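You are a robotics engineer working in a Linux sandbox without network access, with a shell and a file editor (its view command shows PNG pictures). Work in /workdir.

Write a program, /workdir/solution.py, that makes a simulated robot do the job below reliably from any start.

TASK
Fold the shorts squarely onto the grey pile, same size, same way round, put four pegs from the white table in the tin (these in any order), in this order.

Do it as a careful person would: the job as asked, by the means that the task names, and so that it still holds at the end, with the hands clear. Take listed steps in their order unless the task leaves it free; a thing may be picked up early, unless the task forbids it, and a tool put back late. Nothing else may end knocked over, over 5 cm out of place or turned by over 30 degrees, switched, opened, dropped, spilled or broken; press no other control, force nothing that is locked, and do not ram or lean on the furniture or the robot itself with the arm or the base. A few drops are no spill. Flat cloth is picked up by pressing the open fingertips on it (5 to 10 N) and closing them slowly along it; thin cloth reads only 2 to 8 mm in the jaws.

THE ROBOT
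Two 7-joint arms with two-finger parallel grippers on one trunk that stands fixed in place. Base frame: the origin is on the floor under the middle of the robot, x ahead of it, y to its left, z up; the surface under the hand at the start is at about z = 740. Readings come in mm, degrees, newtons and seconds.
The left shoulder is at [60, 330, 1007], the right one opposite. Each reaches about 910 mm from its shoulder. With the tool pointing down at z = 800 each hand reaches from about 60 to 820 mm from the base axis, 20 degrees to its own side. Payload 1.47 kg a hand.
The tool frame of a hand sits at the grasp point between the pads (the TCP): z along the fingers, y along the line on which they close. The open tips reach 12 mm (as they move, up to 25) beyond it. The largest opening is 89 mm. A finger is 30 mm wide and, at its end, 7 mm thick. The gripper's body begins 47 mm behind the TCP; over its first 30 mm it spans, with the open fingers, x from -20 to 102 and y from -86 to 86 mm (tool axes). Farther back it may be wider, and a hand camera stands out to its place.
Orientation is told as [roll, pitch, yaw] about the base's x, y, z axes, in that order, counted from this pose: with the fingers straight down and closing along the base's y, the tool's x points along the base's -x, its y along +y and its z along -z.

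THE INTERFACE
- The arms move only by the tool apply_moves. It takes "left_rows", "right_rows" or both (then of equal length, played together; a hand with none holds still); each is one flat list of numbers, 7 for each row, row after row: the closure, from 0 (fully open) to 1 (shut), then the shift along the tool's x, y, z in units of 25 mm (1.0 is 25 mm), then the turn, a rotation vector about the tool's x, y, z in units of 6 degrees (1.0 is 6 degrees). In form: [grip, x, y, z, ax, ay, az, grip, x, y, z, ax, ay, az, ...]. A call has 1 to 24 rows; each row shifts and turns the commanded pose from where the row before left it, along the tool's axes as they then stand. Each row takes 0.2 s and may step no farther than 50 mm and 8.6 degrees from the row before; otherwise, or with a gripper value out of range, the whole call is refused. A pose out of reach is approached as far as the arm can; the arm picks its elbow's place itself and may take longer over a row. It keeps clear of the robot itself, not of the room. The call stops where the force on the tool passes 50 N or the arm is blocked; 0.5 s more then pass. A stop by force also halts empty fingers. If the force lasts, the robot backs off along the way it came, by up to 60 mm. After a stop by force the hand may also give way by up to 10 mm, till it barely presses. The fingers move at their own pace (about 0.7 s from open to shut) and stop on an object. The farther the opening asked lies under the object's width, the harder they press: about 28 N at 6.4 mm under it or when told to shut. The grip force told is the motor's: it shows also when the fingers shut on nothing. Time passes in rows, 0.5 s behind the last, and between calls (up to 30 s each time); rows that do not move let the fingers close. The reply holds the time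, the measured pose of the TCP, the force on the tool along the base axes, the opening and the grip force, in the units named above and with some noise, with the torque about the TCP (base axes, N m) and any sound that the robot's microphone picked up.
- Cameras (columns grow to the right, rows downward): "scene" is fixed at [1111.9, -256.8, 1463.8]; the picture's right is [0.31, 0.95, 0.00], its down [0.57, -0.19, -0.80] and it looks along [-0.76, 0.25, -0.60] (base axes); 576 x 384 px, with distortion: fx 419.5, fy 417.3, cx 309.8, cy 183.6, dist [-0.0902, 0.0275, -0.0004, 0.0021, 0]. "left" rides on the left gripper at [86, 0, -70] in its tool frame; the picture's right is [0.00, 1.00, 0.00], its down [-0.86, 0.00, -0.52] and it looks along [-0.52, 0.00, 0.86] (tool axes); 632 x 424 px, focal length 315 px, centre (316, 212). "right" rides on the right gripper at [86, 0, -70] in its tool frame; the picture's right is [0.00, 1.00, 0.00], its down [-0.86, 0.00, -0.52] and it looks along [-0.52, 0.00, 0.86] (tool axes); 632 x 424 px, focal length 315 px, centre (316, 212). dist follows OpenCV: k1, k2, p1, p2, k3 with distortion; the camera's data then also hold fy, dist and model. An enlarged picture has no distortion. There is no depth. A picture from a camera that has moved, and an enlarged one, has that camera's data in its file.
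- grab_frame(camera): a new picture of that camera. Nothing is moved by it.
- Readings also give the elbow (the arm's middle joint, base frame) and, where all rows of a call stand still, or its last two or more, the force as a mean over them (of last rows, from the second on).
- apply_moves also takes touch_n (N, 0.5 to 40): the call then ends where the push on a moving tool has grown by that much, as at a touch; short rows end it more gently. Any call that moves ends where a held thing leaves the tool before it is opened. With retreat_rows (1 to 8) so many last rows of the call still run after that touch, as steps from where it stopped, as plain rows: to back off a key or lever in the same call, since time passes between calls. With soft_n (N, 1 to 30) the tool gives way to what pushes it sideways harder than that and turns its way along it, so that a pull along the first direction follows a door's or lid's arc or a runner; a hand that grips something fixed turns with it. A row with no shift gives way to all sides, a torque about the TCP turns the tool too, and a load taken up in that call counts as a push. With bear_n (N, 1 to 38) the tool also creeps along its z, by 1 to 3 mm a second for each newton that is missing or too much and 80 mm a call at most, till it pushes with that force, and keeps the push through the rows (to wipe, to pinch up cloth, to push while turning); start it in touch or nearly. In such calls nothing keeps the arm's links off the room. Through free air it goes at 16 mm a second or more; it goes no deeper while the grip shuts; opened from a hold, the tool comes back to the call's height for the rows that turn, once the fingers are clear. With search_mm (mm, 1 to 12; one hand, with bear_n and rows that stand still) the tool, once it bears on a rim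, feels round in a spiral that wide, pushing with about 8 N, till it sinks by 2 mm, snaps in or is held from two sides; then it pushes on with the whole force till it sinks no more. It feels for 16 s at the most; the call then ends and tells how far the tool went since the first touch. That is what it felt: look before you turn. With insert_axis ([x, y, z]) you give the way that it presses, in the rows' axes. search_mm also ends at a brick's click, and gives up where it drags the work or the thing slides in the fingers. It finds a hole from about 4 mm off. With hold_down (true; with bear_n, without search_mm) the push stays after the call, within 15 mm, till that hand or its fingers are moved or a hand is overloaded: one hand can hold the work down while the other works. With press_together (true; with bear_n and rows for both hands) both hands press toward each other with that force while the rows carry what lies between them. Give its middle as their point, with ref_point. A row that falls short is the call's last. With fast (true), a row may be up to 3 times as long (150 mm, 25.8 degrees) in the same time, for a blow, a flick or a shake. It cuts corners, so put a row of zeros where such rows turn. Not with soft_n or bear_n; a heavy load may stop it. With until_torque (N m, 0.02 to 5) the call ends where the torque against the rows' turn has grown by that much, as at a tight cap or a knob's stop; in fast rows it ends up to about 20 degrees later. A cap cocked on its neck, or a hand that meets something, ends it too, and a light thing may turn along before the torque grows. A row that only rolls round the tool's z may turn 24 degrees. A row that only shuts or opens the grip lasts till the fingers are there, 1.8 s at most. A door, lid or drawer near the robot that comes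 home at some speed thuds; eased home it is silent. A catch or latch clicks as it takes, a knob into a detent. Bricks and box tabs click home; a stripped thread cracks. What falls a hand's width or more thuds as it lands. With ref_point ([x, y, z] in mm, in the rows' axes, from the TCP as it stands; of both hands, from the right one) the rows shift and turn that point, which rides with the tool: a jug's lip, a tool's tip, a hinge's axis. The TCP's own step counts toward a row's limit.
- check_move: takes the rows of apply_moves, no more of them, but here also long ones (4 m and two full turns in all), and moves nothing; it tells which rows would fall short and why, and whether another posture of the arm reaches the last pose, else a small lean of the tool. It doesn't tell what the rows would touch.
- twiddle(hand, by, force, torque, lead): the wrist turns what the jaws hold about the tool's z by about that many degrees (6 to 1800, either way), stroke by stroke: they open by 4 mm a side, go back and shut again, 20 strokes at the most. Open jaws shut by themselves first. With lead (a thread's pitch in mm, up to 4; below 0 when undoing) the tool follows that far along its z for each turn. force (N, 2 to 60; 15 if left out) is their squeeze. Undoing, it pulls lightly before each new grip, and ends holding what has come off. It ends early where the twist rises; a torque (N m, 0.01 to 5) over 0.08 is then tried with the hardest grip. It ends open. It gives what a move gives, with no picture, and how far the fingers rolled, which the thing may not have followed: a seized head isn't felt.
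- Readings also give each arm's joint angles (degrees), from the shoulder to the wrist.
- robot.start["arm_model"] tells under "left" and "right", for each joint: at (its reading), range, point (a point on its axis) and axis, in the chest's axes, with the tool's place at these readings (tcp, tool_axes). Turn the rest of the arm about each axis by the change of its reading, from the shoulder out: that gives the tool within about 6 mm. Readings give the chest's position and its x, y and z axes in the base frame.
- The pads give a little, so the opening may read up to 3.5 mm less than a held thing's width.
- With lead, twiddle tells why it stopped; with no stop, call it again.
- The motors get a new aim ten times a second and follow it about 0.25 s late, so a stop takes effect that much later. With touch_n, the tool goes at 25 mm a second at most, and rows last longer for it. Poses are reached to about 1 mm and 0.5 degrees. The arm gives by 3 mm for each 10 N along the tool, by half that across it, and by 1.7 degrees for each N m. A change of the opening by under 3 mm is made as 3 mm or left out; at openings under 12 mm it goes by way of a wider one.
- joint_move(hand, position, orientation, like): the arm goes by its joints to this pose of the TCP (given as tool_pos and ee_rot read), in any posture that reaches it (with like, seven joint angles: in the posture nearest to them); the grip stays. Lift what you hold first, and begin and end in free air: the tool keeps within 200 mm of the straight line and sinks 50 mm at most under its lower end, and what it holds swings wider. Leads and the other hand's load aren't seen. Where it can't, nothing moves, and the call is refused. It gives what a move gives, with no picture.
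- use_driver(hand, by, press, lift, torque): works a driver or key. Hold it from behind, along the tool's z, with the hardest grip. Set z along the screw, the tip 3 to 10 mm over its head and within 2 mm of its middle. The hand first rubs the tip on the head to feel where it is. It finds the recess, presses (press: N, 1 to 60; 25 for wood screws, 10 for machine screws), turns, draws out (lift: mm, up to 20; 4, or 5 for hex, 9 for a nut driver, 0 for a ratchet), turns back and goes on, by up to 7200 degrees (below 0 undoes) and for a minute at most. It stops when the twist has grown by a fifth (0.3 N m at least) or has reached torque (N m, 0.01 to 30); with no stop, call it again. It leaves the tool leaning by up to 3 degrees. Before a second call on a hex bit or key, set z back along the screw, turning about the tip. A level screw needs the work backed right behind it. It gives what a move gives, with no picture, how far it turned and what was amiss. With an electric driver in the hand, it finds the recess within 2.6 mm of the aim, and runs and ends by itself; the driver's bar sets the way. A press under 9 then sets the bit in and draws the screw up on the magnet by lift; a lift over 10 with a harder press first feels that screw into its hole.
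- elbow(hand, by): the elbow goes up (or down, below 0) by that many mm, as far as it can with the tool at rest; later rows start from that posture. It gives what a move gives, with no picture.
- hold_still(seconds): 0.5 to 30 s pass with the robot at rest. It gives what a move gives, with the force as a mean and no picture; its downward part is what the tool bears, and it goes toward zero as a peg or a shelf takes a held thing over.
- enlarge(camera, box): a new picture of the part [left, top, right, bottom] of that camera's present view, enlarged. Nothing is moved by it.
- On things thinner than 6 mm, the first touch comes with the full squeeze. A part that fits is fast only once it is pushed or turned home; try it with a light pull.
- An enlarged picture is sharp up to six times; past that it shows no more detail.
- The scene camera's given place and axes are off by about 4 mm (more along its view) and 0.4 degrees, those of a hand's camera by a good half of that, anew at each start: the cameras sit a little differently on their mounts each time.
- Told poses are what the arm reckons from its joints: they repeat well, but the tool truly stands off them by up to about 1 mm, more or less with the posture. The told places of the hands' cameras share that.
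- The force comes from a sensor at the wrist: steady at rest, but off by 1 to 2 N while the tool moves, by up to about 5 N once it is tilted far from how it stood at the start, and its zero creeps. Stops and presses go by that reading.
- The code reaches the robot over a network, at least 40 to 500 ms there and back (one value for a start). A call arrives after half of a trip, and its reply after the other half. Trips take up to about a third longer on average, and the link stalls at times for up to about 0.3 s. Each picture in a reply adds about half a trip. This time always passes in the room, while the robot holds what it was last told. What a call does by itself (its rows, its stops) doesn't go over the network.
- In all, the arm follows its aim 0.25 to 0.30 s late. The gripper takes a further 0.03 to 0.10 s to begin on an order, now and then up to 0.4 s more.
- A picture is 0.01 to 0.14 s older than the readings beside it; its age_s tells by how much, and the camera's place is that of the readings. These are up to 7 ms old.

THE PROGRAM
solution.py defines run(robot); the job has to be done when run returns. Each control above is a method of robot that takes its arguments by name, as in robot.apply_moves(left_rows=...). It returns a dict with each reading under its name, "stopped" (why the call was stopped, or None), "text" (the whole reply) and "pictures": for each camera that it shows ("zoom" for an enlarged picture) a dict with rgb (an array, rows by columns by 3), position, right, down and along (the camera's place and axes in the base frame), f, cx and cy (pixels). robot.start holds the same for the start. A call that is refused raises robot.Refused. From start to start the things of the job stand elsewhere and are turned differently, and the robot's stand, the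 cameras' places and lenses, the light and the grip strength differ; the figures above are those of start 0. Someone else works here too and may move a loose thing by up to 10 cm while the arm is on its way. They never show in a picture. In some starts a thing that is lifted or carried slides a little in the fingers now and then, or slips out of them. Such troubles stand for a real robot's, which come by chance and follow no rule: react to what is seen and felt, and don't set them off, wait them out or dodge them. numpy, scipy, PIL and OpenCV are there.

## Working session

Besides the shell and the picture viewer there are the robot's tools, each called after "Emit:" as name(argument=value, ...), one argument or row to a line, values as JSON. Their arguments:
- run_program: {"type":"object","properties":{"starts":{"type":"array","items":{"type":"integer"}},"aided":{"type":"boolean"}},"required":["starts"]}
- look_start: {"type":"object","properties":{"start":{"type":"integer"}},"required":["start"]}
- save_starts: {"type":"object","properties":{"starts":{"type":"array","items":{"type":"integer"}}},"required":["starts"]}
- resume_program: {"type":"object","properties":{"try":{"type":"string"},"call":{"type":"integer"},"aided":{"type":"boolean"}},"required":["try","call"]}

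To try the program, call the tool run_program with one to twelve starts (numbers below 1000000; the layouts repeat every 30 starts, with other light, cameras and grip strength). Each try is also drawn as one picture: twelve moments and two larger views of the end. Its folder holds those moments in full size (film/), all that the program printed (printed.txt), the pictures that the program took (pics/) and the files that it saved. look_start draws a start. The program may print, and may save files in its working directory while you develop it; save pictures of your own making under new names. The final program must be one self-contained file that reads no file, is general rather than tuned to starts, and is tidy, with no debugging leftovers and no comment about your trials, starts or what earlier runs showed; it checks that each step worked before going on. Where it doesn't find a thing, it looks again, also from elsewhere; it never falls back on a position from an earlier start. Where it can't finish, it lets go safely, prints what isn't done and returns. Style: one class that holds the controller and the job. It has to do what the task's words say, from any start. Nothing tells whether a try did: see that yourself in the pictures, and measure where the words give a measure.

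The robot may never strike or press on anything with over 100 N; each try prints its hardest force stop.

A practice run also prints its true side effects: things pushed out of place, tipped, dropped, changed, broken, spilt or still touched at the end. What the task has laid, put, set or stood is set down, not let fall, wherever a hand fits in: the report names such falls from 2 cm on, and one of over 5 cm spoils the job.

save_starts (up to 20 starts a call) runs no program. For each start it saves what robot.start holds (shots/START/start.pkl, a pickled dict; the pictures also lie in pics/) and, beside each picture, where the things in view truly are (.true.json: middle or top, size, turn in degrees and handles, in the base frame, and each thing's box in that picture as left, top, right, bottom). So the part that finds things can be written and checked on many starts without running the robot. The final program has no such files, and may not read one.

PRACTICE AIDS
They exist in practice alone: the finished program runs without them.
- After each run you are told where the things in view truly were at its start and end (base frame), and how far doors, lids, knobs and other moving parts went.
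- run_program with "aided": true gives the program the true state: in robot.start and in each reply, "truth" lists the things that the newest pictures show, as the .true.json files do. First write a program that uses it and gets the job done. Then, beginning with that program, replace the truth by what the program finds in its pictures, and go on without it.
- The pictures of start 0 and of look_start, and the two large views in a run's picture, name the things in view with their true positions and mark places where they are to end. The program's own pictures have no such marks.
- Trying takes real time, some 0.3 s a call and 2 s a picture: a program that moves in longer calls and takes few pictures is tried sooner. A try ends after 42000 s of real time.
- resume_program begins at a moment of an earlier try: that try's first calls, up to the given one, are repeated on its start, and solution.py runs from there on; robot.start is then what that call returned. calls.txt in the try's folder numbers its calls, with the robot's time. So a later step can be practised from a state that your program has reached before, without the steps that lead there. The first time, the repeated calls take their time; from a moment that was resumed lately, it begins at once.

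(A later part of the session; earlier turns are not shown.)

Emit:
run_program(
  starts=[2,32,3,33,16,26,27,12,28,17],
  aided=true,
)

```text
start 2: the program ran to its end; ended at 57 s after 35 calls; force stops 0; side effects: none; picture: runs/009_start2/film.png
truly, at the start (base frame, mm): blue shorts middle [513.0, 70.0, 742.0], its own corners (two of the hem, then the upper outer ends) [[275.0, 388.0, 745.0], [275.0, -247.0, 746.0], [755.0, -129.0, 746.0], [754.0, 265.0, 750.0]], the middle of its top edge [755.0, 70.0, 742.0], 100% lying open; peg middle [294.0, 421.0, 748.0], turned 174.0 degrees; peg tin top [583.0, 462.0, 744.0], turned -173.0 degrees; peg middle [314.0, -371.0, 748.0], turned -177.0 degrees; peg middle [302.0, -287.0, 748.0], turned -1.0 degrees; peg middle [454.0, 421.0, 748.0], turned 144.0 degrees; tin middle [583.0, 462.0, 762.0], turned -173.0 degrees; folded grey shorts middle [516.0, -395.0, 765.0], turned -89.0 degrees; folded grey shorts middle [522.0, -389.0, 749.0], turned -91.0 degrees
truly, at the end (base frame, mm): blue shorts middle [498.0, -375.0, 781.0], its own corners (two of the hem, then the upper outer ends) [[562.0, -531.0, 773.0], [588.0, -538.0, 788.0], [649.0, -412.0, 774.0], [655.0, -433.0, 788.0]], the middle of its top edge [646.0, -237.0, 793.0], 31% lying open; peg middle [294.0, 421.0, 748.0], turned 174.0 degrees; peg tin top [583.0, 462.0, 744.0], turned -173.0 degrees; peg middle [314.0, -371.0, 748.0], turned -177.0 degrees; peg middle [302.0, -287.0, 748.0], turned -1.0 degrees; peg middle [454.0, 421.0, 748.0], turned 144.0 degrees; folded grey shorts middle [530.0, -390.0, 764.0], turned -94.0 degrees; folded grey shorts middle [536.0, -384.0, 748.0], turned -97.0 degrees; tin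 middle [583.0, 462.0, 762.0], turned -173.0 degrees

start 32: the program ran to its end; ended at 66 s after 35 calls; force stops 0; side effects: none; picture: runs/009_start32/film.png
truly, at the start (base frame, mm): blue shorts middle [513.0, 70.0, 742.0], its own corners (two of the hem, then the upper outer ends) [[275.0, 388.0, 745.0], [275.0, -248.0, 746.0], [755.0, -129.0, 746.0], [754.0, 265.0, 750.0]], the middle of its top edge [755.0, 70.0, 742.0], 100% lying open; peg middle [294.0, 421.0, 748.0], turned 174.0 degrees; peg tin top [583.0, 462.0, 744.0], turned -173.0 degrees; peg middle [314.0, -371.0, 748.0], turned -177.0 degrees; peg middle [302.0, -287.0, 748.0], turned -1.0 degrees; peg middle [454.0, 421.0, 748.0], turned 144.0 degrees; tin middle [583.0, 462.0, 762.0], turned -173.0 degrees
truly, at the end (base frame, mm): blue shorts middle [509.0, -379.0, 782.0], its own corners (two of the hem, then the upper outer ends) [[561.0, -541.0, 773.0], [592.0, -544.0, 776.0], [643.0, -424.0, 774.0], [656.0, -433.0, 792.0]], the middle of its top edge [653.0, -239.0, 792.0], 30% lying open; peg tin top [583.0, 462.0, 744.0], turned -173.0 degrees; peg middle [314.0, -371.0, 748.0], turned -177.0 degrees; peg middle [302.0, -287.0, 748.0], turned -1.0 degrees; peg middle [454.0, 421.0, 748.0], turned 144.0 degrees; folded grey shorts middle [528.0, -391.0, 764.0], turned -93.0 degrees; folded grey shorts middle [534.0, -385.0, 748.0], turned -96.0 degrees; tin middle [583.0, 462.0, 762.0], turned -173.0 degrees
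truly, parts that move: kitchen scale tare button slides from 0 (shut) to 2 (open) mm: -0 at the start, -0 to -0 on the way, -0 at the end

start 3: the program ran to its end; ended at 68 s after 35 calls; force stops 0; side effects: none; picture: runs/009_start3/film.png
truly, at the start (base frame, mm): blue shorts middle [513.0, 120.0, 742.0], its own corners (two of the hem, then the upper outer ends) [[275.0, 438.0, 745.0], [275.0, -197.0, 746.0], [755.0, -78.0, 746.0], [754.0, 315.0, 750.0]], the middle of its top edge [755.0, 120.0, 742.0], 100% lying open; peg middle [318.0, -242.0, 748.0], turned 10.0 degrees; peg tin top [678.0, 527.0, 744.0], turned 179.0 degrees; peg middle [273.0, -476.0, 748.0], turned 142.0 degrees; peg middle [398.0, 469.0, 748.0], turned -155.0 degrees; peg middle [280.0, 513.0, 748.0], turned -78.0 degrees; folded grey shorts middle [516.0, -345.0, 765.0], turned -89.0 degrees; folded grey shorts middle [522.0, -339.0, 749.0], turned -91.0 degrees; tin middle [678.0, 527.0, 762.0], turned 179.0 degrees
truly, at the end (base frame, mm): blue shorts middle [530.0, -255.0, 779.0], its own corners (two of the hem, then the upper outer ends) [[536.0, -94.0, 742.0], [571.0, -504.0, 773.0], [656.0, -388.0, 777.0], [687.0, -143.0, 743.0]], the middle of its top edge [597.0, -212.0, 774.0], 39% lying open; peg middle [318.0, -242.0, 748.0], turned 10.0 degrees; peg tin top [678.0, 527.0, 744.0], turned 179.0 degrees; peg middle [273.0, -476.0, 748.0], turned 142.0 degrees; peg middle [398.0, 469.0, 748.0], turned -155.0 degrees; peg middle [280.0, 513.0, 748.0], turned -78.0 degrees; folded grey shorts middle [526.0, -341.0, 764.0], turned -93.0 degrees; folded grey shorts middle [532.0, -335.0, 748.0], turned -95.0 degrees
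truly, parts that move: kitchen scale tare button slides from 0 (shut) to 2 (open) mm: -0 at the start, -0 to -0 on the way, -0 at the end

start 33: the program ran to its end; ended at 65 s after 35 calls; force stops 0; side effects: none; picture: runs/009_start33/film.png
truly, at the start (base frame, mm): blue shorts middle [513.0, 120.0, 742.0], its own corners (two of the hem, then the upper outer ends) [[275.0, 438.0, 745.0], [275.0, -197.0, 746.0], [755.0, -79.0, 746.0], [754.0, 315.0, 750.0]], the middle of its top edge [755.0, 120.0, 742.0], 100% lying open; peg middle [318.0, -242.0, 748.0], turned 10.0 degrees; peg tin top [678.0, 527.0, 744.0], turned 179.0 degrees; peg middle [273.0, -476.0, 748.0], turned 142.0 degrees; peg middle [398.0, 469.0, 748.0], turned -155.0 degrees; peg middle [281.0, 513.0, 748.0], turned -78.0 degrees; tin middle [678.0, 527.0, 762.0], turned 179.0 degrees; folded grey shorts middle [516.0, -345.0, 765.0], turned -89.0 degrees; folded grey shorts middle [522.0, -339.0, 749.0], turned -91.0 degrees
truly, at the end (base frame, mm): blue shorts middle [497.0, -329.0, 780.0], its own corners (two of the hem, then the upper outer ends) [[558.0, -491.0, 773.0], [572.0, -495.0, 791.0], [643.0, -372.0, 774.0], [656.0, -385.0, 787.0]], the middle of its top edge [651.0, -190.0, 793.0], 31% lying open; peg middle [318.0, -242.0, 748.0], turned 10.0 degrees; peg tin top [678.0, 527.0, 744.0], turned 179.0 degrees; peg middle [273.0, -476.0, 748.0], turned 142.0 degrees; peg middle [398.0, 469.0, 748.0], turned -155.0 degrees; peg middle [281.0, 513.0, 748.0], turned -78.0 degrees; folded grey shorts middle [530.0, -340.0, 764.0], turned -95.0 degrees; folded grey shorts middle [536.0, -334.0, 748.0], turned -97.0 degrees
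truly, parts that move: kitchen scale tare button slides from 0 (shut) to 2 (open) mm: -0 at the start, -0 to -0 on the way, -0 at the end

start 16: the program ran to its end; ended at 70 s after 35 calls; force stops 0; side effects: none; picture: runs/009_start16/film.png
truly, at the start (base frame, mm): blue shorts middle [613.0, 20.0, 742.0], its own corners (two of the hem, then the upper outer ends) [[375.0, 338.0, 745.0], [375.0, -298.0, 745.0], [855.0, -179.0, 746.0], [854.0, 215.0, 750.0]], the middle of its top edge [855.0, 20.0, 742.0], 100% lying open; peg middle [368.0, 390.0, 748.0], turned 48.0 degrees; peg tin top [612.0, 418.0, 744.0], turned -86.0 degrees; peg middle [387.0, -317.0, 748.0], turned -5.0 degrees; peg middle [467.0, -353.0, 748.0], turned -74.0 degrees; peg middle [464.0, 357.0, 748.0], turned -13.0 degrees; tin middle [612.0, 418.0, 762.0], turned -86.0 degrees; folded grey shorts middle [645.0, -452.0, 764.0], turned -90.0 degrees; folded grey shorts middle [650.0, -446.0, 748.0], turned -93.0 degrees
truly, at the end (base frame, mm): blue shorts middle [644.0, -336.0, 774.0], its own corners (two of the hem, then the upper outer ends) [[591.0, -137.0, 742.0], [699.0, -598.0, 773.0], [786.0, -481.0, 774.0], [735.0, -174.0, 744.0]], the middle of its top edge [715.0, -303.0, 776.0], 43% lying open; peg middle [368.0, 390.0, 748.0], turned 48.0 degrees; peg tin top [612.0, 418.0, 744.0], turned -86.0 degrees; peg middle [387.0, -317.0, 748.0], turned -5.0 degrees; peg middle [467.0, -353.0, 748.0], turned -74.0 degrees; peg middle [464.0, 357.0, 748.0], turned -13.0 degrees; folded grey shorts middle [645.0, -452.0, 764.0], turned -90.0 degrees; folded grey shorts middle [650.0, -446.0, 748.0], turned -93.0 degrees; tin middle [612.0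, 418.0, 762.0], turned -86.0 degrees

start 26: the program ran to its end; ended at 59 s after 35 calls; force stops 0; side effects: none; picture: runs/009_start26/film.png
truly, at the start (base frame, mm): blue shorts middle [613.0, 20.0, 742.0], its own corners (two of the hem, then the upper outer ends) [[375.0, 338.0, 745.0], [375.0, -298.0, 746.0], [855.0, -179.0, 746.0], [854.0, 215.0, 750.0]], the middle of its top edge [855.0, 20.0, 742.0], 100% lying open; peg middle [396.0, -354.0, 748.0], turned -5.0 degrees; peg tin top [603.0, 410.0, 744.0], turned -4.0 degrees; peg middle [357.0, 398.0, 748.0], turned -75.0 degrees; peg middle [409.0, 385.0, 748.0], turned 75.0 degrees; peg middle [420.0, -455.0, 748.0], turned -167.0 degrees; tin middle [603.0, 410.0, 762.0], turned -4.0 degrees; folded grey shorts middle [616.0, -445.0, 765.0], turned -89.0 degrees
truly, at the end (base frame, mm): blue shorts middle [585.0, -422.0, 779.0], its own corners (two of the hem, then the upper outer ends) [[626.0, -579.0, 773.0], [673.0, -583.0, 775.0], [744.0, -468.0, 774.0], [739.0, -482.0, 789.0]], the middle of its top edge [743.0, -288.0, 793.0], 31% lying open; peg middle [396.0, -354.0, 748.0], turned -5.0 degrees; peg tin top [603.0, 410.0, 744.0], turned -4.0 degrees; peg middle [357.0, 398.0, 748.0], turned -75.0 degrees; peg middle [409.0, 385.0, 748.0], turned 75.0 degrees; peg middle [420.0, -455.0, 748.0], turned -167.0 degrees; folded grey shorts middle [631.0, -440.0, 764.0], turned -95.0 degrees; folded grey shorts middle [637.0, -434.0, 748.0], turned -97.0 degrees; tin middle [603.0, 410.0, 762.0], turned -4.0 degrees

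start 27: the program ran to its end; ended at 64 s after 35 calls; force stops 0; side effects: none; picture: runs/009_start27/film.png
truly, at the start (base frame, mm): blue shorts middle [463.0, 170.0, 742.0], its own corners (two of the hem, then the upper outer ends) [[225.0, 488.0, 743.0], [226.0, -148.0, 744.0], [705.0, -29.0, 745.0], [704.0, 366.0, 749.0]], the middle of its top edge [705.0, 170.0, 742.0], 100% lying open; peg middle [248.0, -421.0, 748.0], turned -104.0 degrees; peg tin top [534.0, 558.0, 744.0], turned 92.0 degrees; peg middle [229.0, -214.0, 748.0], turned 75.0 degrees; peg middle [371.0, 526.0, 748.0], turned 158.0 degrees; peg middle [236.0, 530.0, 748.0], turned 41.0 degrees; tin middle [534.0, 558.0, 762.0], turned 92.0 degrees; folded grey shorts middle [466.0, -296.0, 765.0], turned -89.0 degrees; folded grey shorts middle [472.0, -289.0, 749.0], turned -91.0 degrees
truly, at the end (base frame, mm): blue shorts middle [480.0, -205.0, 778.0], its own corners (two of the hem, then the upper outer ends) [[474.0, -52.0, 741.0], [522.0, -455.0, 777.0], [610.0, -338.0, 776.0], [631.0, -96.0, 741.0]], the middle of its top edge [542.0, -164.0, 774.0], 41% lying open; peg middle [248.0, -421.0, 748.0], turned -104.0 degrees; peg tin top [534.0, 558.0, 744.0], turned 92.0 degrees; peg middle [229.0, -214.0, 748.0], turned 75.0 degrees; peg middle [371.0, 526.0, 748.0], turned 158.0 degrees; peg middle [236.0, 530.0, 748.0], turned 41.0 degrees; folded grey shorts middle [475.0, -292.0, 764.0], turned -92.0 degrees; folded grey shorts middle [481.0, -286.0, 748.0], turned -95.0 degrees
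truly, parts that move: kitchen scale tare button slides from 0 (shut) to 2 (open) mm: -0 at the start, -0 to -0 on the way, -0 at the end; kettle switch turns from 0 (shut) to 14 (open) degrees: -0 at the start, -0 to -0 on the way, -0 at the end

start 12: the program ran to its end; ended at 62 s after 35 calls; force stops 0; side effects: none; picture: runs/009_start12/film.png
truly, at the start (base frame, mm): blue shorts middle [563.0, 120.0, 742.0], its own corners (two of the hem, then the upper outer ends) [[325.0, 438.0, 745.0], [325.0, -198.0, 745.0], [805.0, -79.0, 746.0], [804.0, 315.0, 750.0]], the middle of its top edge [805.0, 120.0, 742.0], 100% lying open; peg middle [356.0, -238.0, 748.0], turned -13.0 degrees; peg tin top [560.0, 510.0, 744.0], turned 0.0 degrees; peg middle [359.0, -399.0, 748.0], turned -51.0 degrees; peg middle [681.0, 442.0, 748.0], turned -59.0 degrees; peg middle [420.0, 507.0, 748.0], turned 115.0 degrees; tin middle [560.0, 510.0, 762.0], turned 0.0 degrees; folded grey shorts middle [570.0, -352.0, 764.0], turned -87.0 degrees
truly, at the end (base frame, mm): blue shorts middle [582.0, -246.0, 773.0], its own corners (two of the hem, then the upper outer ends) [[549.0, -107.0, 741.0], [648.0, -502.0, 769.0], [711.0, -384.0, 775.0], [714.0, -140.0, 741.0]], the middle of its top edge [692.0, -220.0, 789.0], 43% lying open; peg middle [356.0, -238.0, 748.0], turned -13.0 degrees; peg tin top [560.0, 510.0, 744.0], turned 0.0 degrees; peg middle [359.0, -399.0, 748.0], turned -51.0 degrees; peg middle [681.0, 442.0, 748.0], turned -59.0 degrees; peg middle [420.0, 507.0, 748.0], turned 115.0 degrees; folded grey shorts middle [570.0, -352.0, 764.0], turned -87.0 degrees; folded grey shorts middle [576.0, -345.0, 748.0],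 turned -90.0 degrees

start 28: the program ran to its end; ended at 62 s after 35 calls; force stops 0; side effects: none; picture: runs/009_start28/film.png
truly, at the start (base frame, mm): blue shorts middle [513.0, 120.0, 742.0], its own corners (two of the hem, then the upper outer ends) [[275.0, 438.0, 745.0], [275.0, -198.0, 745.0], [755.0, -78.0, 746.0], [754.0, 315.0, 750.0]], the middle of its top edge [755.0, 120.0, 742.0], 100% lying open; peg middle [263.0, 516.0, 748.0], turned 56.0 degrees; peg tin top [714.0, 512.0, 744.0], turned -83.0 degrees; peg middle [350.0, -365.0, 748.0], turned -175.0 degrees; peg middle [458.0, 518.0, 748.0], turned -8.0 degrees; peg middle [316.0, -250.0, 748.0], turned -19.0 degrees; folded grey shorts middle [559.0, -357.0, 764.0], turned -88.0 degrees; folded grey shorts middle [564.0, -351.0, 748.0], turned -91.0 degrees; tin middle [714.0, 512.0, 762.0], turned -83.0 degrees
truly, at the end (base frame, mm): blue shorts middle [537.0, -337.0, 781.0], its own corners (two of the hem, then the upper outer ends) [[598.0, -480.0, 773.0], [629.0, -507.0, 771.0], [697.0, -380.0, 775.0], [685.0, -371.0, 804.0]], the middle of its top edge [672.0, -190.0, 791.0], 31% lying open; peg middle [263.0, 516.0, 748.0], turned 56.0 degrees; peg tin top [714.0, 512.0, 744.0], turned -83.0 degrees; peg middle [350.0, -365.0, 748.0], turned -175.0 degrees; peg middle [458.0, 518.0, 748.0], turned -8.0 degrees; peg middle [316.0, -250.0, 748.0], turned -19.0 degrees; folded grey shorts middle [559.0, -357.0, 764.0], turned -88.0 degrees; folded grey shorts middle [564.0, -351.0, 748.0], turned -91.0 degrees
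truly, parts that move: kitchen scale tare button slides from 0 (shut) to 2 (open) mm: -0 at the start, -0 to -0 on the way, -0 at the end

start 17: the program ran to its end; ended at 61 s after 35 calls; force stops 0; side effects: none; picture: runs/009_start17/film.png
truly, at the start (base frame, mm): blue shorts middle [563.0, -30.0, 742.0], its own corners (two of the hem, then the upper outer ends) [[325.0, 288.0, 744.0], [325.0, -348.0, 744.0], [805.0, -229.0, 745.0], [804.0, 166.0, 750.0]], the middle of its top edge [805.0, -30.0, 742.0], 100% lying open; peg middle [429.0, 335.0, 748.0], turned -72.0 degrees; peg tin top [549.0, 361.0, 744.0], turned -5.0 degrees; peg middle [346.0, 341.0, 748.0], turned -142.0 degrees; peg middle [344.0, -419.0, 748.0], turned -31.0 degrees; peg middle [354.0, -552.0, 748.0], turned 116.0 degrees; tin middle [549.0, 361.0, 762.0], turned -5.0 degrees
truly, at the end (base frame, mm): blue shorts middle [545.0, -473.0, 782.0], its own corners (two of the hem, then the upper outer ends) [[606.0, -611.0, 773.0], [636.0, -635.0, 783.0], [694.0, -506.0, 774.0], [701.0, -535.0, 783.0]], the middle of its top edge [691.0, -340.0, 797.0], 31% lying open; peg middle [429.0, 335.0, 748.0], turned -72.0 degrees; peg tin top [549.0, 361.0, 744.0], turned -5.0 degrees; peg middle [346.0, 341.0, 748.0], turned -142.0 degrees; peg middle [344.0, -419.0, 748.0], turned -31.0 degrees; peg middle [354.0, -552.0, 748.0], turned 116.0 degrees; tin middle [549.0, 361.0, 762.0], turned -5.0 degrees; folded grey shorts middle [574.0, -502.0, 764.0], turned -89.0 degrees; folded grey shorts middle [579.0, -495.0, 748.0], turned -92.0 degrees
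```

```bash
cd /workdir; for s in 9 39 14 5 35 13 23 8 38 10; do head -1 runs/008_start$s/log.txt; grep -E "pull|wig|slide|lift|press|tip t" runs/008_start$s/log.txt | sed -E 's/^\[[0-9]+\] ([a-z]+) t=[0-9.]+ +\| l tip=(\[[^]]*\]) f=(\[[^]]*\]).*/\1 \2 \3/' | tr '\n' ';'; echo; done; python3 dev/show.py 008 t1 t3 h=260 cols=6
```

```text
9 {'tin': 'y'}
pull [430 326 763] [0.0, -0.9, 0.1];pull [430 330 763] [-0.3, -4.1, 0.2];pull [430 337 765] [-0.3, -9.2, -0.5];pull [430 344 766] [-0.6, -14.1, -0.4];pull [430 351 766] [-0.5, -19.0, 0.2];pull [430 358 767] [-1.3, -23.7, 1.2];pull [430 367 768] [-1.2, -22.4, 0.8];pull [431 371 768] [-1.2, -28.2, 1.5];
39 {'tin': 'diag', 'ha': 80}
pull [434 323 763] [-0.5, -0.4, 0.0];pull [437 329 764] [-0.6, -1.9, -0.4];pull [442 335 764] [-1.5, -3.4, -0.7];pull [445 339 765] [-1.9, -5.4, -0.4];pull [449 345 765] [-3.4, -8.6, -0.4];pull [453 351 766] [-4.7, -11.0, -0.8];pull [457 356 766] [-6.1, -14.2, -0.3];pull [461 361 768] [-7.8, -17.3, -0.3];
14 {'tin': 'up'}
pull [430 332 882] [-0.1, -0.9, -1.7];pull [429 333 889] [-0.6, -2.0, -3.4];pull [429 334 897] [-0.5, -5.7, -6.4];pull [429 337 906] [-0.7, -9.4, -10.0];pull [429 339 914] [-1.1, -11.7, -12.2];pull [430 345 925] [-1.7, -9.9, -10.3];pull [430 345 932] [-2.6, -10.7, -12.0];pull [430 350 943] [-2.5, -8.4, -9.5];[14] pull t=23.0 stopped in row 1 (left hand): the held thing left the tool; the commanded pose is now the measured one | l tip=[433 356 957] f=[-0.1, 0.0, -0.3] gap=0.0 gf=22.6 q=[ -4 -20   1 134  -1  64  -3] !! heard: thud;
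5 {'tin': 'away'}
pull [428 359 848] [-0.2, -0.3, -1.4];pull [429 363 854] [-0.4, -2.3, -2.4];pull [428 365 862] [-0.5, -5.6, -4.4];pull [428 368 870] [-0.5, -9.2, -7.0];pull [428 373 877] [-1.1, -12.7, -9.3];pull [431 390 897] [-0.2, 1.5, 1.0];pull [428 380 893] [-0.3, 0.4, -0.6];
35 {'tin': 'toward'}
tip [409 351 810] [-2.4, 15.8, 16.5];pull [410 351 810] [-2.8, 17.0, 18.9];pull [410 351 810] [-3.2, 16.8, 18.9];pull [410 351 810] [-3.1, 16.8, 19.1];pull [410 351 810] [-3.0, 17.0, 18.8];pull [410 351 810] [-2.9, 16.9, 19.0];pull [410 351 810] [-3.0, 16.9, 18.9];pull [410 351 810] [-3.0, 16.8, 18.8];pull [395 393 804] [-0.4, -2.5, -0.2];
13 {'tin': 'yaw'}
pull [480 274 768] [-0.5, -1.7, -1.0];pull [480 281 769] [-0.5, -4.8, -0.9];pull [480 287 768] [-0.4, -8.6, -1.1];wig [478 301 769] [-0.7, -9.5, -1.1];wig [477 278 769] [-0.9, -10.3, -1.2];wig [477 302 768] [-0.9, -10.0, -1.3];wig [480 290 768] [-0.7, -9.1, -1.1];pull [480 294 769] [-0.9, -12.8, -1.2];pull [480 301 769] [-1.3, -16.5, -0.7];pull [480 310 769] [-1.2, -18.2, -0.1];pull [480 314 769] [-0.7, -22.4, 0.9];
23 {'tin': 'roll'}
pull [480 274 801] [-0.1, -2.6, -1.5];pull [480 279 802] [-0.5, -6.7, -2.7];pull [480 286 801] [-0.4, -11.6, -3.3];wig [480 293 801] [-0.5, -12.1, -3.6];wig [482 286 800] [-0.1, 0.2, -0.7];pull [481 285 799] [-0.1, 0.3, -0.4];pull [480 293 798] [-0.1, -0.2, -0.4];pull [480 299 799] [0.0, 0.0, -0.7];pull [481 307 799] [0.2, 0.2, -0.6];
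8 {'tin': 'pitch'}
pull [481 375 802] [-0.7, -1.9, -1.5];pull [479 381 801] [-0.4, -5.0, -1.9];pull [480 387 801] [-0.8, -9.3, -2.6];wig [454 388 808] [-1.1, -12.0, -2.3];wig [497 390 790] [-1.1, -10.0, -2.8];wig [455 390 808] [-1.4, -11.6, -2.9];wig [480 390 801] [-1.0, -10.7, -2.7];pull [480 394 801] [-1.3, -13.8, -3.4];pull [480 401 801] [-1.5, -16.1, -4.0];pull [479 410 801] [-1.4, -17.4, -4.1];pull [480 417 802] [-1.2, -17.4, -3.4];
38 {'tin': 'press'}
38 {'tin': 'press'};press [483 368 756] [-3.4, -0.7, 17.8];slide [485 375 750] [-0.8, -8.8, 17.2];lift [479 382 754] [-0.2, -5.3, 0.2];pull [482 385 763] [-0.9, -7.5, -0.3];pull [483 392 764] [-1.1, -11.8, -0.7];pull [484 398 763] [-1.1, -15.7, -0.6];pull [483 407 764] [-1.3, -16.8, -2.0];
10 {'tin': 'yaw', 'lim': 15, 'amp': 40}
pull [479 375 769] [-0.3, -1.7, -1.1];pull [478 380 768] [-0.5, -5.0, -1.1];pull [479 387 768] [-0.8, -9.2, -1.0];pull [479 393 768] [-0.9, -12.7, -1.2];pull [479 401 768] [-0.7, -16.7, -1.1];wig [473 420 768] [-1.1, -17.9, -1.6];wig [472 386 768] [-1.4, -18.4, -1.4];wig [473 421 768] [-1.6, -16.5, -1.3];wig [480 403 769] [-1.2, -15.5, -1.4];pull [480 408 768] [-1.0, -19.6, 0.1];pull [479 416 769] [-1.0, -20.6, 0.1];pull [480 420 769] [-1.5, -27.4, 1.0];pull [478 448 769] [0.0, -0.1, -1.1];
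```

View /workdir/tmp/a.png

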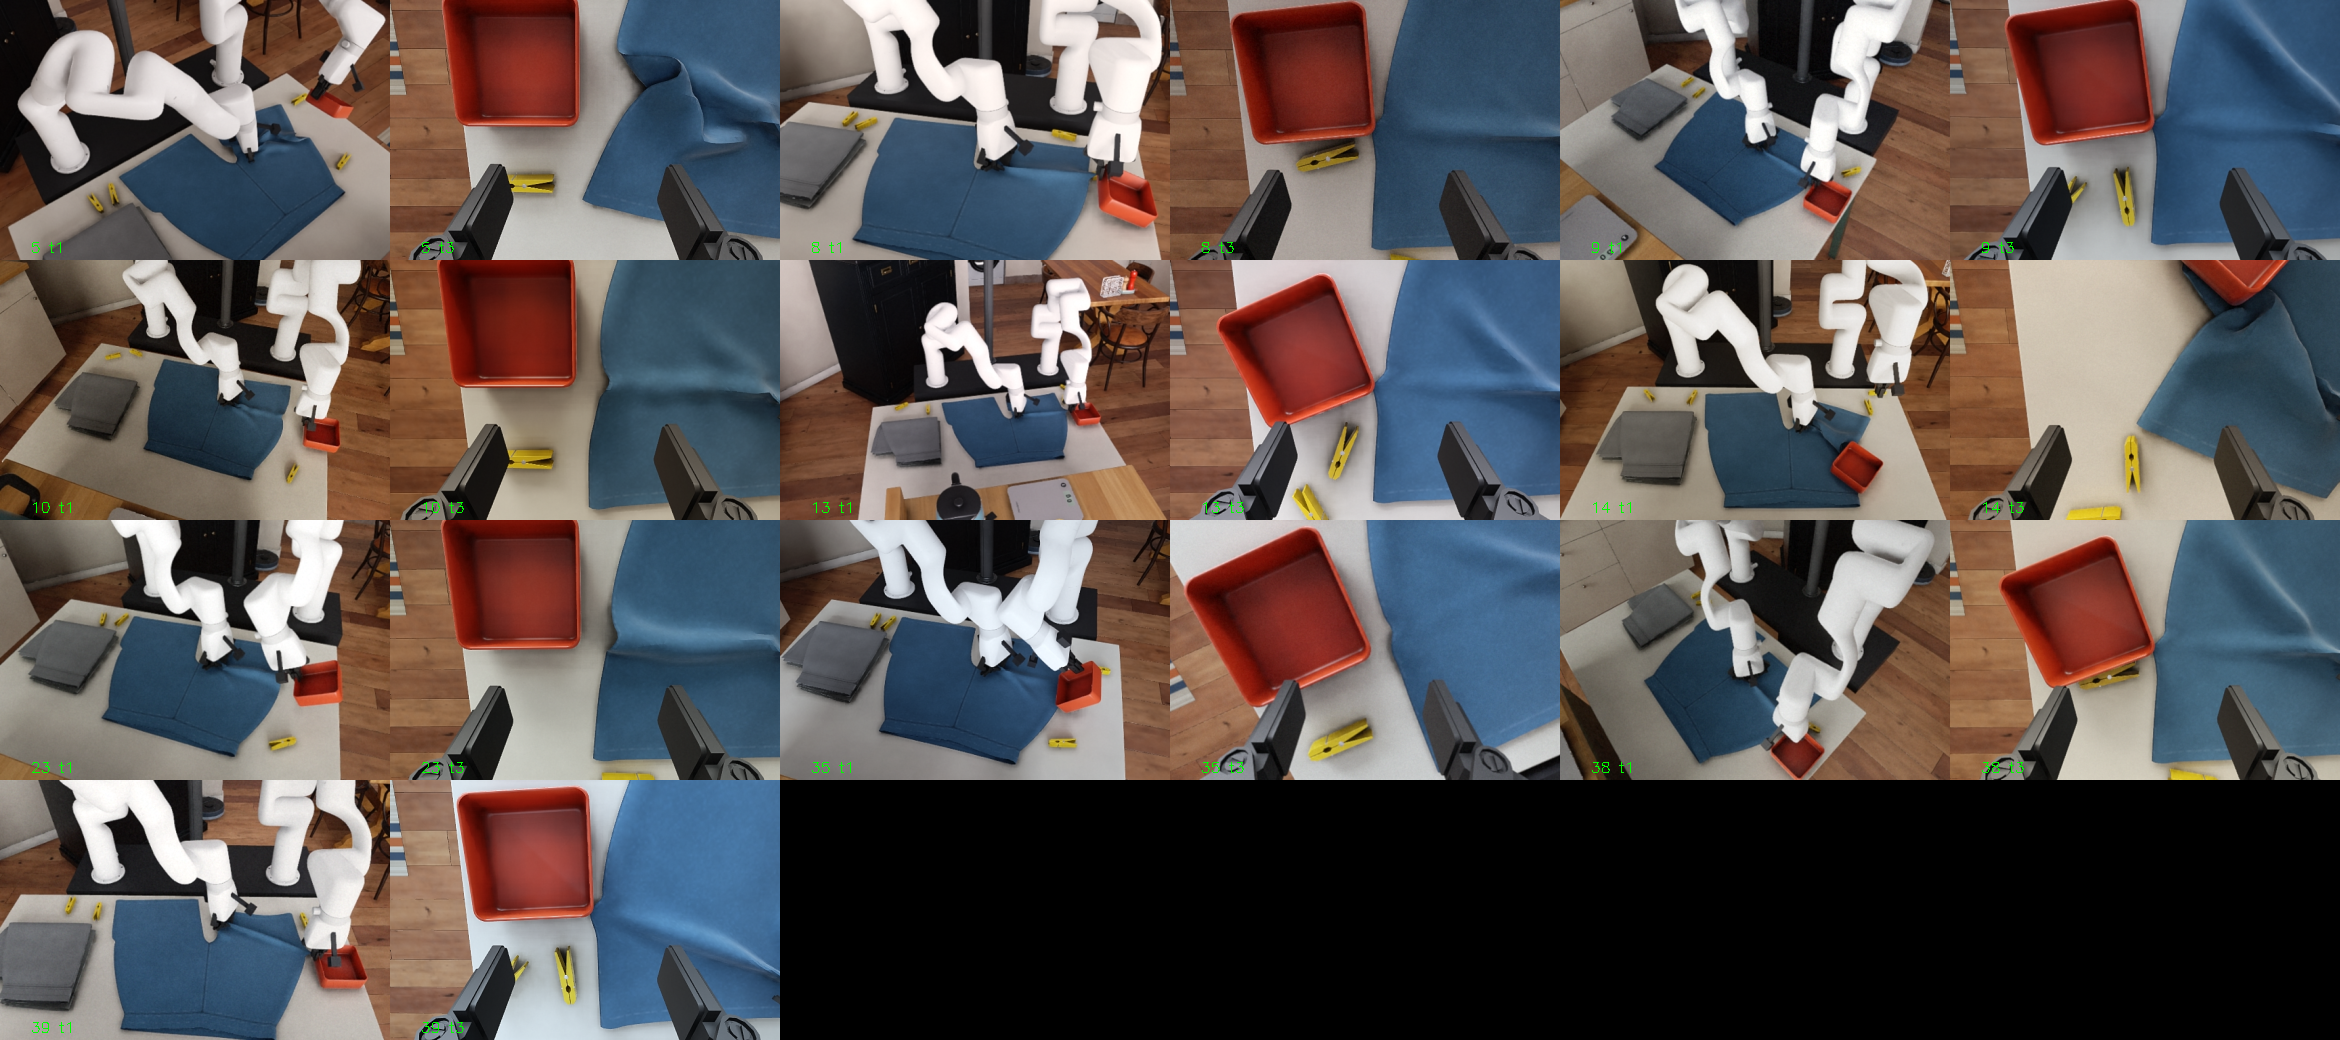

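```bash
cd /workdir; for s in 2 32 3 33 16 26 27 12 28 17; do head -1 runs/009_start$s/log.txt; grep -E "close|lift|f2 own|e3 own|!!|^pile|^phi|h1 own" runs/009_start$s/log.txt | sed -E 's/ q=\[[^]]*\]//g; s/ gf=[0-9.]+//g' | cut -c1-200; done; python3 dev/show.py 009 f3 e1 e3 h=300 cols=6
```

```text
2 {}
[6] close t=15.9  | l tip=[645 271 742] f=[-0.7, 1.0, 7.1] gap=3.1 | r tip=[304 361 742] f=[-0.7, 1.0, 7.1] gap=3.1
    f2 own_corners=[[286, -230, 764], [276, -246, 743], [755, -127, 743], [747, -136, 756]] neck=[754, 58, 759] top_z=764
pile [516.0, -395.0, 765.0] -89.0
[21] close t=39.4  | l tip=[482  39 746] f=[1.3, -2.0, 8.2] gap=8.8 | r tip=[ 481 -183  745] f=[-1.6, 1.1, 8.6] gap=10.8
[24] lift t=42.4  | l tip=[ 482   39 1054] f=[0.1, -1.1, -1.9] gap=8.0 | r tip=[ 480 -185 1056] f=[0.3, 0.9, -1.3] gap=10.1
phi 0
    h1 own_corners=[[610, -528, 873], [647, -540, 860], [645, -409, 798], [672, -423, 810]] neck=[706, -253, 822] top_z=1078
    e3 own_corners=[[562, -531, 773], [588, -538, 788], [649, -412, 774], [655, -433, 788]] neck=[646, -237, 793] top_z=802
32 {'aF': 420, 'gap2': 89, 'lean': 30}
[6] close t=17.3  | l tip=[686 250 743] f=[0.8, 1.5, 6.2] gap=5.9 | r tip=[305 360 741] f=[0.1, 0.5, 7.5] gap=3.2
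    f2 own_corners=[[288, -230, 765], [276, -245, 743], [755, -127, 744], [744, -131, 764]] neck=[755, 62, 755] top_z=767
pile [516.0, -396.0, 765.0] -89.0
[21] close t=45.1  | l tip=[483  41 745] f=[1.7, 1.1, 10.1] gap=10.5 | r tip=[ 481 -184  745] f=[-2.9, 0.3, 8.7] gap=12.4
[24] lift t=49.0  | l tip=[ 483   42 1047] f=[0.2, -0.3, -1.2] gap=8.1 | r tip=[ 481 -185 1048] f=[-0.2, 0.5, -1.0] gap=11.6
phi 0
    h1 own_corners=[[607, -523, 876], [656, -543, 852], [650, -424, 790], [679, -421, 813]] neck=[717, -282, 818] top_z=1065
    e3 own_corners=[[561, -541, 773], [592, -544, 776], [643, -424, 774], [656, -433, 792]] neck=[653, -239, 792] top_z=805
3 {'aF': 330, 'gap2': 65, 'force': 14}
[3] to t=10.1  | l tip=[601 360 803] f=[0.1, 0.1, 0.1] gap=48.4 | r tip=[304 337 816] f=[-0.4, 0.0, 0.0] gap=48.4 !! right hand out of reach, approached as far as the arm can: row 12 (row 12: the arm 
[4] down t=11.3  | l tip=[601 360 784] f=[-0.1, 0.1, 0.1] gap=45.2 | r tip=[304 337 816] f=[-0.4, -0.2, 0.4] gap=45.2 !! right hand out of reach, approached as far as the arm can: row 1 (row 1: the ar
[6] close t=15.1  | l tip=[595 342 749] f=[0.1, 0.0, 0.2] gap=0.0 | r tip=[327 333 788] f=[-0.5, -0.2, 0.1] gap=0.0
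    f2 own_corners=[[275, 438, 745], [275, -197, 746], [755, -79, 746], [754, 315, 750]] neck=[755, 120, 742] top_z=757
pile [516.0, -345.0, 765.0] -89.0
[21] close t=49.6  | l tip=[484  94 742] f=[0.2, 0.7, 14.7] gap=7.2 | r tip=[ 483 -134  742] f=[-1.8, -0.9, 13.6] gap=8.0
[24] lift t=53.5  | l tip=[ 483   96 1054] f=[0.1, -1.0, -2.1] gap=6.4 | r tip=[ 482 -135 1052] f=[-0.4, 1.0, -0.2] gap=4.4
phi 0
    h1 own_corners=[[554, -112, 742], [624, -500, 870], [680, -386, 802], [686, -149, 741]] neck=[599, -244, 798] top_z=1074
    e3 own_corners=[[536, -94, 742], [571, -504, 773], [656, -388, 777], [687, -143, 743]] neck=[597, -212, 774] top_z=827
33 {'k': 30, 'sweep': 15, 'gap2': 89, 'force': 14}
[3] to t=10.0  | l tip=[650 339 803] f=[-0.2, 0.3, -0.1] gap=51.9 | r tip=[309 322 819] f=[0.0, 0.6, 0.2] gap=51.7 !! right hand out of reach, approached as far as the arm can: row 11 (row 11: the arm
[6] close t=16.2  | l tip=[646 321 742] f=[0.1, 1.8, 6.5] gap=3.2 | r tip=[308 415 742] f=[-0.4, 1.0, 7.5] gap=3.2
    f2 own_corners=[[297, -179, 760], [276, -196, 743], [754, -76, 743], [748, -84, 756]] neck=[754, 110, 758] top_z=765
pile [516.0, -345.0, 765.0] -89.0
[21] close t=44.9  | l tip=[484  89 744] f=[2.1, -0.8, 13.0] gap=9.7 | r tip=[ 483 -133  746] f=[-0.6, 0.6, 14.5] gap=9.7
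[24] lift t=49.1  | l tip=[ 484   87 1040] f=[0.3, 0.1, -1.0] gap=8.8 | r tip=[ 483 -132 1044] f=[0.0, 0.0, -1.6] gap=7.6
phi 0
    h1 own_corners=[[607, -485, 881], [641, -493, 868], [648, -363, 794], [671, -369, 805]] neck=[714, -221, 818] top_z=1075
    e3 own_corners=[[558, -491, 773], [572, -495, 791], [643, -372, 774], [656, -385, 787]] neck=[651, -190, 793] top_z=801
16 {'aF': 380, 'dx': -30}
[3] to t=10.1  | l tip=[751 238 803] f=[0.4, -0.1, 0.2] gap=53.2 | r tip=[393 214 829] f=[0.4, 0.2, 0.1] gap=53.2 !! right hand out of reach, approached as far as the arm can: row 9 (row 9: the arm wo
[6] close t=17.3  | l tip=[746 221 742] f=[-0.1, 1.4, 6.5] gap=0.0 | r tip=[408 276 741] f=[0.2, -0.4, 3.7] gap=0.0
    f2 own_corners=[[377, 338, 742], [375, -298, 744], [855, -179, 745], [852, 215, 750]] neck=[855, 20, 742] top_z=757
pile [645.0, -452.0, 764.0] -90.0
[21] close t=49.3  | l tip=[582  -6 743] f=[1.4, 0.5, 8.7] gap=7.6 | r tip=[ 582 -237  741] f=[-1.2, -0.6, 9.4] gap=6.1
[24] lift t=53.4  | l tip=[ 581   -6 1051] f=[0.3, -0.4, -1.7] gap=4.8 | r tip=[ 582 -236 1051] f=[-0.2, 0.1, -0.8] gap=5.5
phi 25
    h1 own_corners=[[591, -137, 742], [850, -528, 977], [842, -442, 870], [722, -160, 742]] neck=[724, -309, 789] top_z=1151
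    e3 own_corners=[[591, -137, 742], [699, -598, 773], [786, -481, 774], [735, -174, 744]] neck=[715, -303, 776] top_z=819
26 {'aF': 330, 'gap': 36, 'far': 880, 'dx': -40}
[6] close t=15.7  | l tip=[699 251 742] f=[-0.1, 2.1, 6.4] gap=4.8 | r tip=[397 317 742] f=[-0.7, 1.0, 6.6] gap=4.1
    f2 own_corners=[[394, -290, 760], [375, -297, 743], [854, -179, 745], [767, -176, 753]] neck=[852, -3, 760] top_z=779
pile [616.0, -446.0, 765.0] -89.0
[21] close t=40.4  | l tip=[581 -19 746] f=[1.8, -2.8, 8.5] gap=7.9 | r tip=[ 583 -235  746] f=[0.1, 1.8, 8.7] gap=10.3
[24] lift t=43.7  | l tip=[ 584  -18 1052] f=[0.2, -0.8, -0.8] gap=7.2 | r tip=[ 583 -236 1054] f=[-0.1, 1.3, -1.2] gap=9.1
phi 12
    h1 own_corners=[[738, -551, 940], [780, -556, 917], [772, -460, 832], [783, -448, 841]] neck=[763, -282, 805] top_z=1118
    e3 own_corners=[[626, -579, 773], [673, -583, 775], [744, -468, 774], [739, -482, 789]] neck=[743, -288, 793] top_z=802
27 {'aF': 420, 'gap': 36}
[3] to t=10.9  | l tip=[643 370 803] f=[-0.3, -0.1, -0.3] gap=47.3 | r tip=[283 296 838] f=[-0.8, 0.2, 0.0] gap=47.3 !! right hand out of reach, approached as far as the arm can: row 11 (row 11: the a
[4] down t=12.3  | l tip=[642 370 793] f=[-0.3, 0.0, -0.3] gap=36.5 | r tip=[284 296 837] f=[-0.7, 0.0, 0.0] gap=36.0 !! right hand out of reach, approached as far as the arm can: row 1 (row 1: the ar
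[6] close t=16.3  | l tip=[636 356 756] f=[-0.1, -0.2, -0.1] gap=0.0 | r tip=[308 299 810] f=[-0.1, 0.3, 0.1] gap=0.0
    f2 own_corners=[[225, 487, 743], [226, -148, 744], [705, -29, 745], [704, 366, 749]] neck=[705, 170, 742] top_z=756
pile [466.0, -296.0, 765.0] -89.0
[21] close t=44.5  | l tip=[433 145 742] f=[1.4, 0.6, 9.2] gap=8.7 | r tip=[430 -86 742] f=[-1.1, -0.6, 8.9] gap=6.4
[24] lift t=48.1  | l tip=[ 433  145 1052] f=[-0.2, -0.6, -2.1] gap=6.7 | r tip=[ 429  -86 1053] f=[0.3, 0.4, -0.5] gap=6.1
phi 0
    h1 own_corners=[[483, -65, 742], [577, -454, 865], [623, -341, 796], [632, -105, 741]] neck=[547, -183, 791] top_z=1068
    e3 own_corners=[[474, -52, 741], [522, -455, 777], [610, -338, 776], [631, -96, 741]] neck=[542, -164, 774] top_z=826
12 {'aF': 450, 'lean': 30, 'dx': 0}
[3] to t=10.1  | l tip=[771 308 803] f=[-0.1, -0.3, 0.5] gap=52.0 | r tip=[352 293 829] f=[0.1, -0.5, -0.1] gap=52.0 !! right hand out of reach, approached as far as the arm can: row 11 (row 11: the a
[4] down t=11.6  | l tip=[771 308 775] f=[0.3, -0.2, 0.3] gap=44.8 | r tip=[346 348 793] f=[0.2, -0.4, 0.0] gap=44.8 !! right hand out of reach, approached as far as the arm can: row 2 (row 2: the arm
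[6] close t=15.4  | l tip=[765 290 744] f=[-0.2, -0.3, 1.1] gap=0.0 | r tip=[369 342 770] f=[-0.3, 0.0, 0.3] gap=0.0
    f2 own_corners=[[325, 438, 743], [325, -198, 744], [805, -79, 745], [804, 316, 749]] neck=[805, 120, 742] top_z=756
pile [570.0, -352.0, 764.0] -87.0
[21] close t=44.4  | l tip=[534  95 744] f=[1.5, -0.1, 8.6] gap=7.2 | r tip=[ 532 -136  742] f=[-0.7, 0.3, 8.9] gap=7.2
[24] lift t=47.4  | l tip=[ 535   95 1052] f=[-0.2, -0.7, -2.0] gap=4.8 | r tip=[ 531 -136 1051] f=[0.1, 1.3, -0.2] gap=4.8
phi 0
    h1 own_corners=[[575, -103, 742], [712, -506, 866], [741, -384, 803], [708, -149, 742]] neck=[707, -228, 792] top_z=1066
    e3 own_corners=[[549, -107, 741], [648, -502, 769], [711, -384, 775], [714, -140, 741]] neck=[692, -220, 789] top_z=805
28 {'k': -10, 'k2': 25, 'iR': 22}
[3] to t=10.8  | l tip=[651 338 803] f=[0.3, -0.2, 0.1] gap=51.8 | r tip=[308 321 821] f=[0.3, -0.3, 0.6] gap=51.5 !! right hand out of reach, approached as far as the arm can: row 11 (row 11: the arm
[6] close t=17.6  | l tip=[646 323 741] f=[-0.7, 2.2, 6.6] gap=3.2 | r tip=[308 414 742] f=[-0.6, 0.0, 6.7] gap=4.3
    f2 own_corners=[[290, -173, 765], [277, -193, 744], [755, -75, 743], [750, -71, 758]] neck=[755, 120, 752] top_z=765
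pile [559.0, -357.0, 764.0] -88.0
[21] close t=42.9  | l tip=[482  96 744] f=[-0.3, -1.1, 9.9] gap=8.3 | r tip=[ 481 -138  744] f=[-0.9, -0.7, 9.1] gap=10.4
[24] lift t=46.3  | l tip=[ 481   96 1052] f=[0.3, -0.2, -1.8] gap=7.9 | r tip=[ 481 -139 1052] f=[0.2, 0.4, -1.2] gap=10.1
phi 0
    h1 own_corners=[[659, -479, 879], [689, -503, 861], [698, -383, 794], [720, -381, 810]] neck=[756, -229, 815] top_z=1074
    e3 own_corners=[[598, -480, 773], [629, -507, 771], [697, -380, 775], [685, -371, 804]] neck=[672, -190, 791] top_z=804
17 {'aF': 350, 'gap2': 80, 'dx': -30}
[6] close t=16.4  | l tip=[666 186 742] f=[0.2, 1.6, 6.5] gap=3.3 | r tip=[352 261 742] f=[-0.5, 1.1, 7.1] gap=3.5
    f2 own_corners=[[338, -327, 761], [327, -343, 742], [804, -224, 743], [797, -246, 748]] neck=[803, -54, 766] top_z=768
pile [574.0, -502.0, 764.0] -89.0
[21] close t=42.5  | l tip=[532 -67 746] f=[1.7, -1.6, 9.0] gap=11.2 | r tip=[ 531 -282  745] f=[-0.3, 0.2, 8.9] gap=11.7
[24] lift t=45.9  | l tip=[ 533  -66 1049] f=[0.1, -0.4, -1.2] gap=10.3 | r tip=[ 530 -283 1052] f=[0.3, 0.5, -1.4] gap=10.8
phi 21
    h1 own_corners=[[729, -554, 949], [779, -575, 948], [741, -490, 842], [772, -488, 864]] neck=[713, -317, 806] top_z=1138
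    e3 own_corners=[[606, -611, 773], [636, -635, 783], [694, -506, 774], [701, -535, 783]] neck=[691, -340, 797] top_z=809
```

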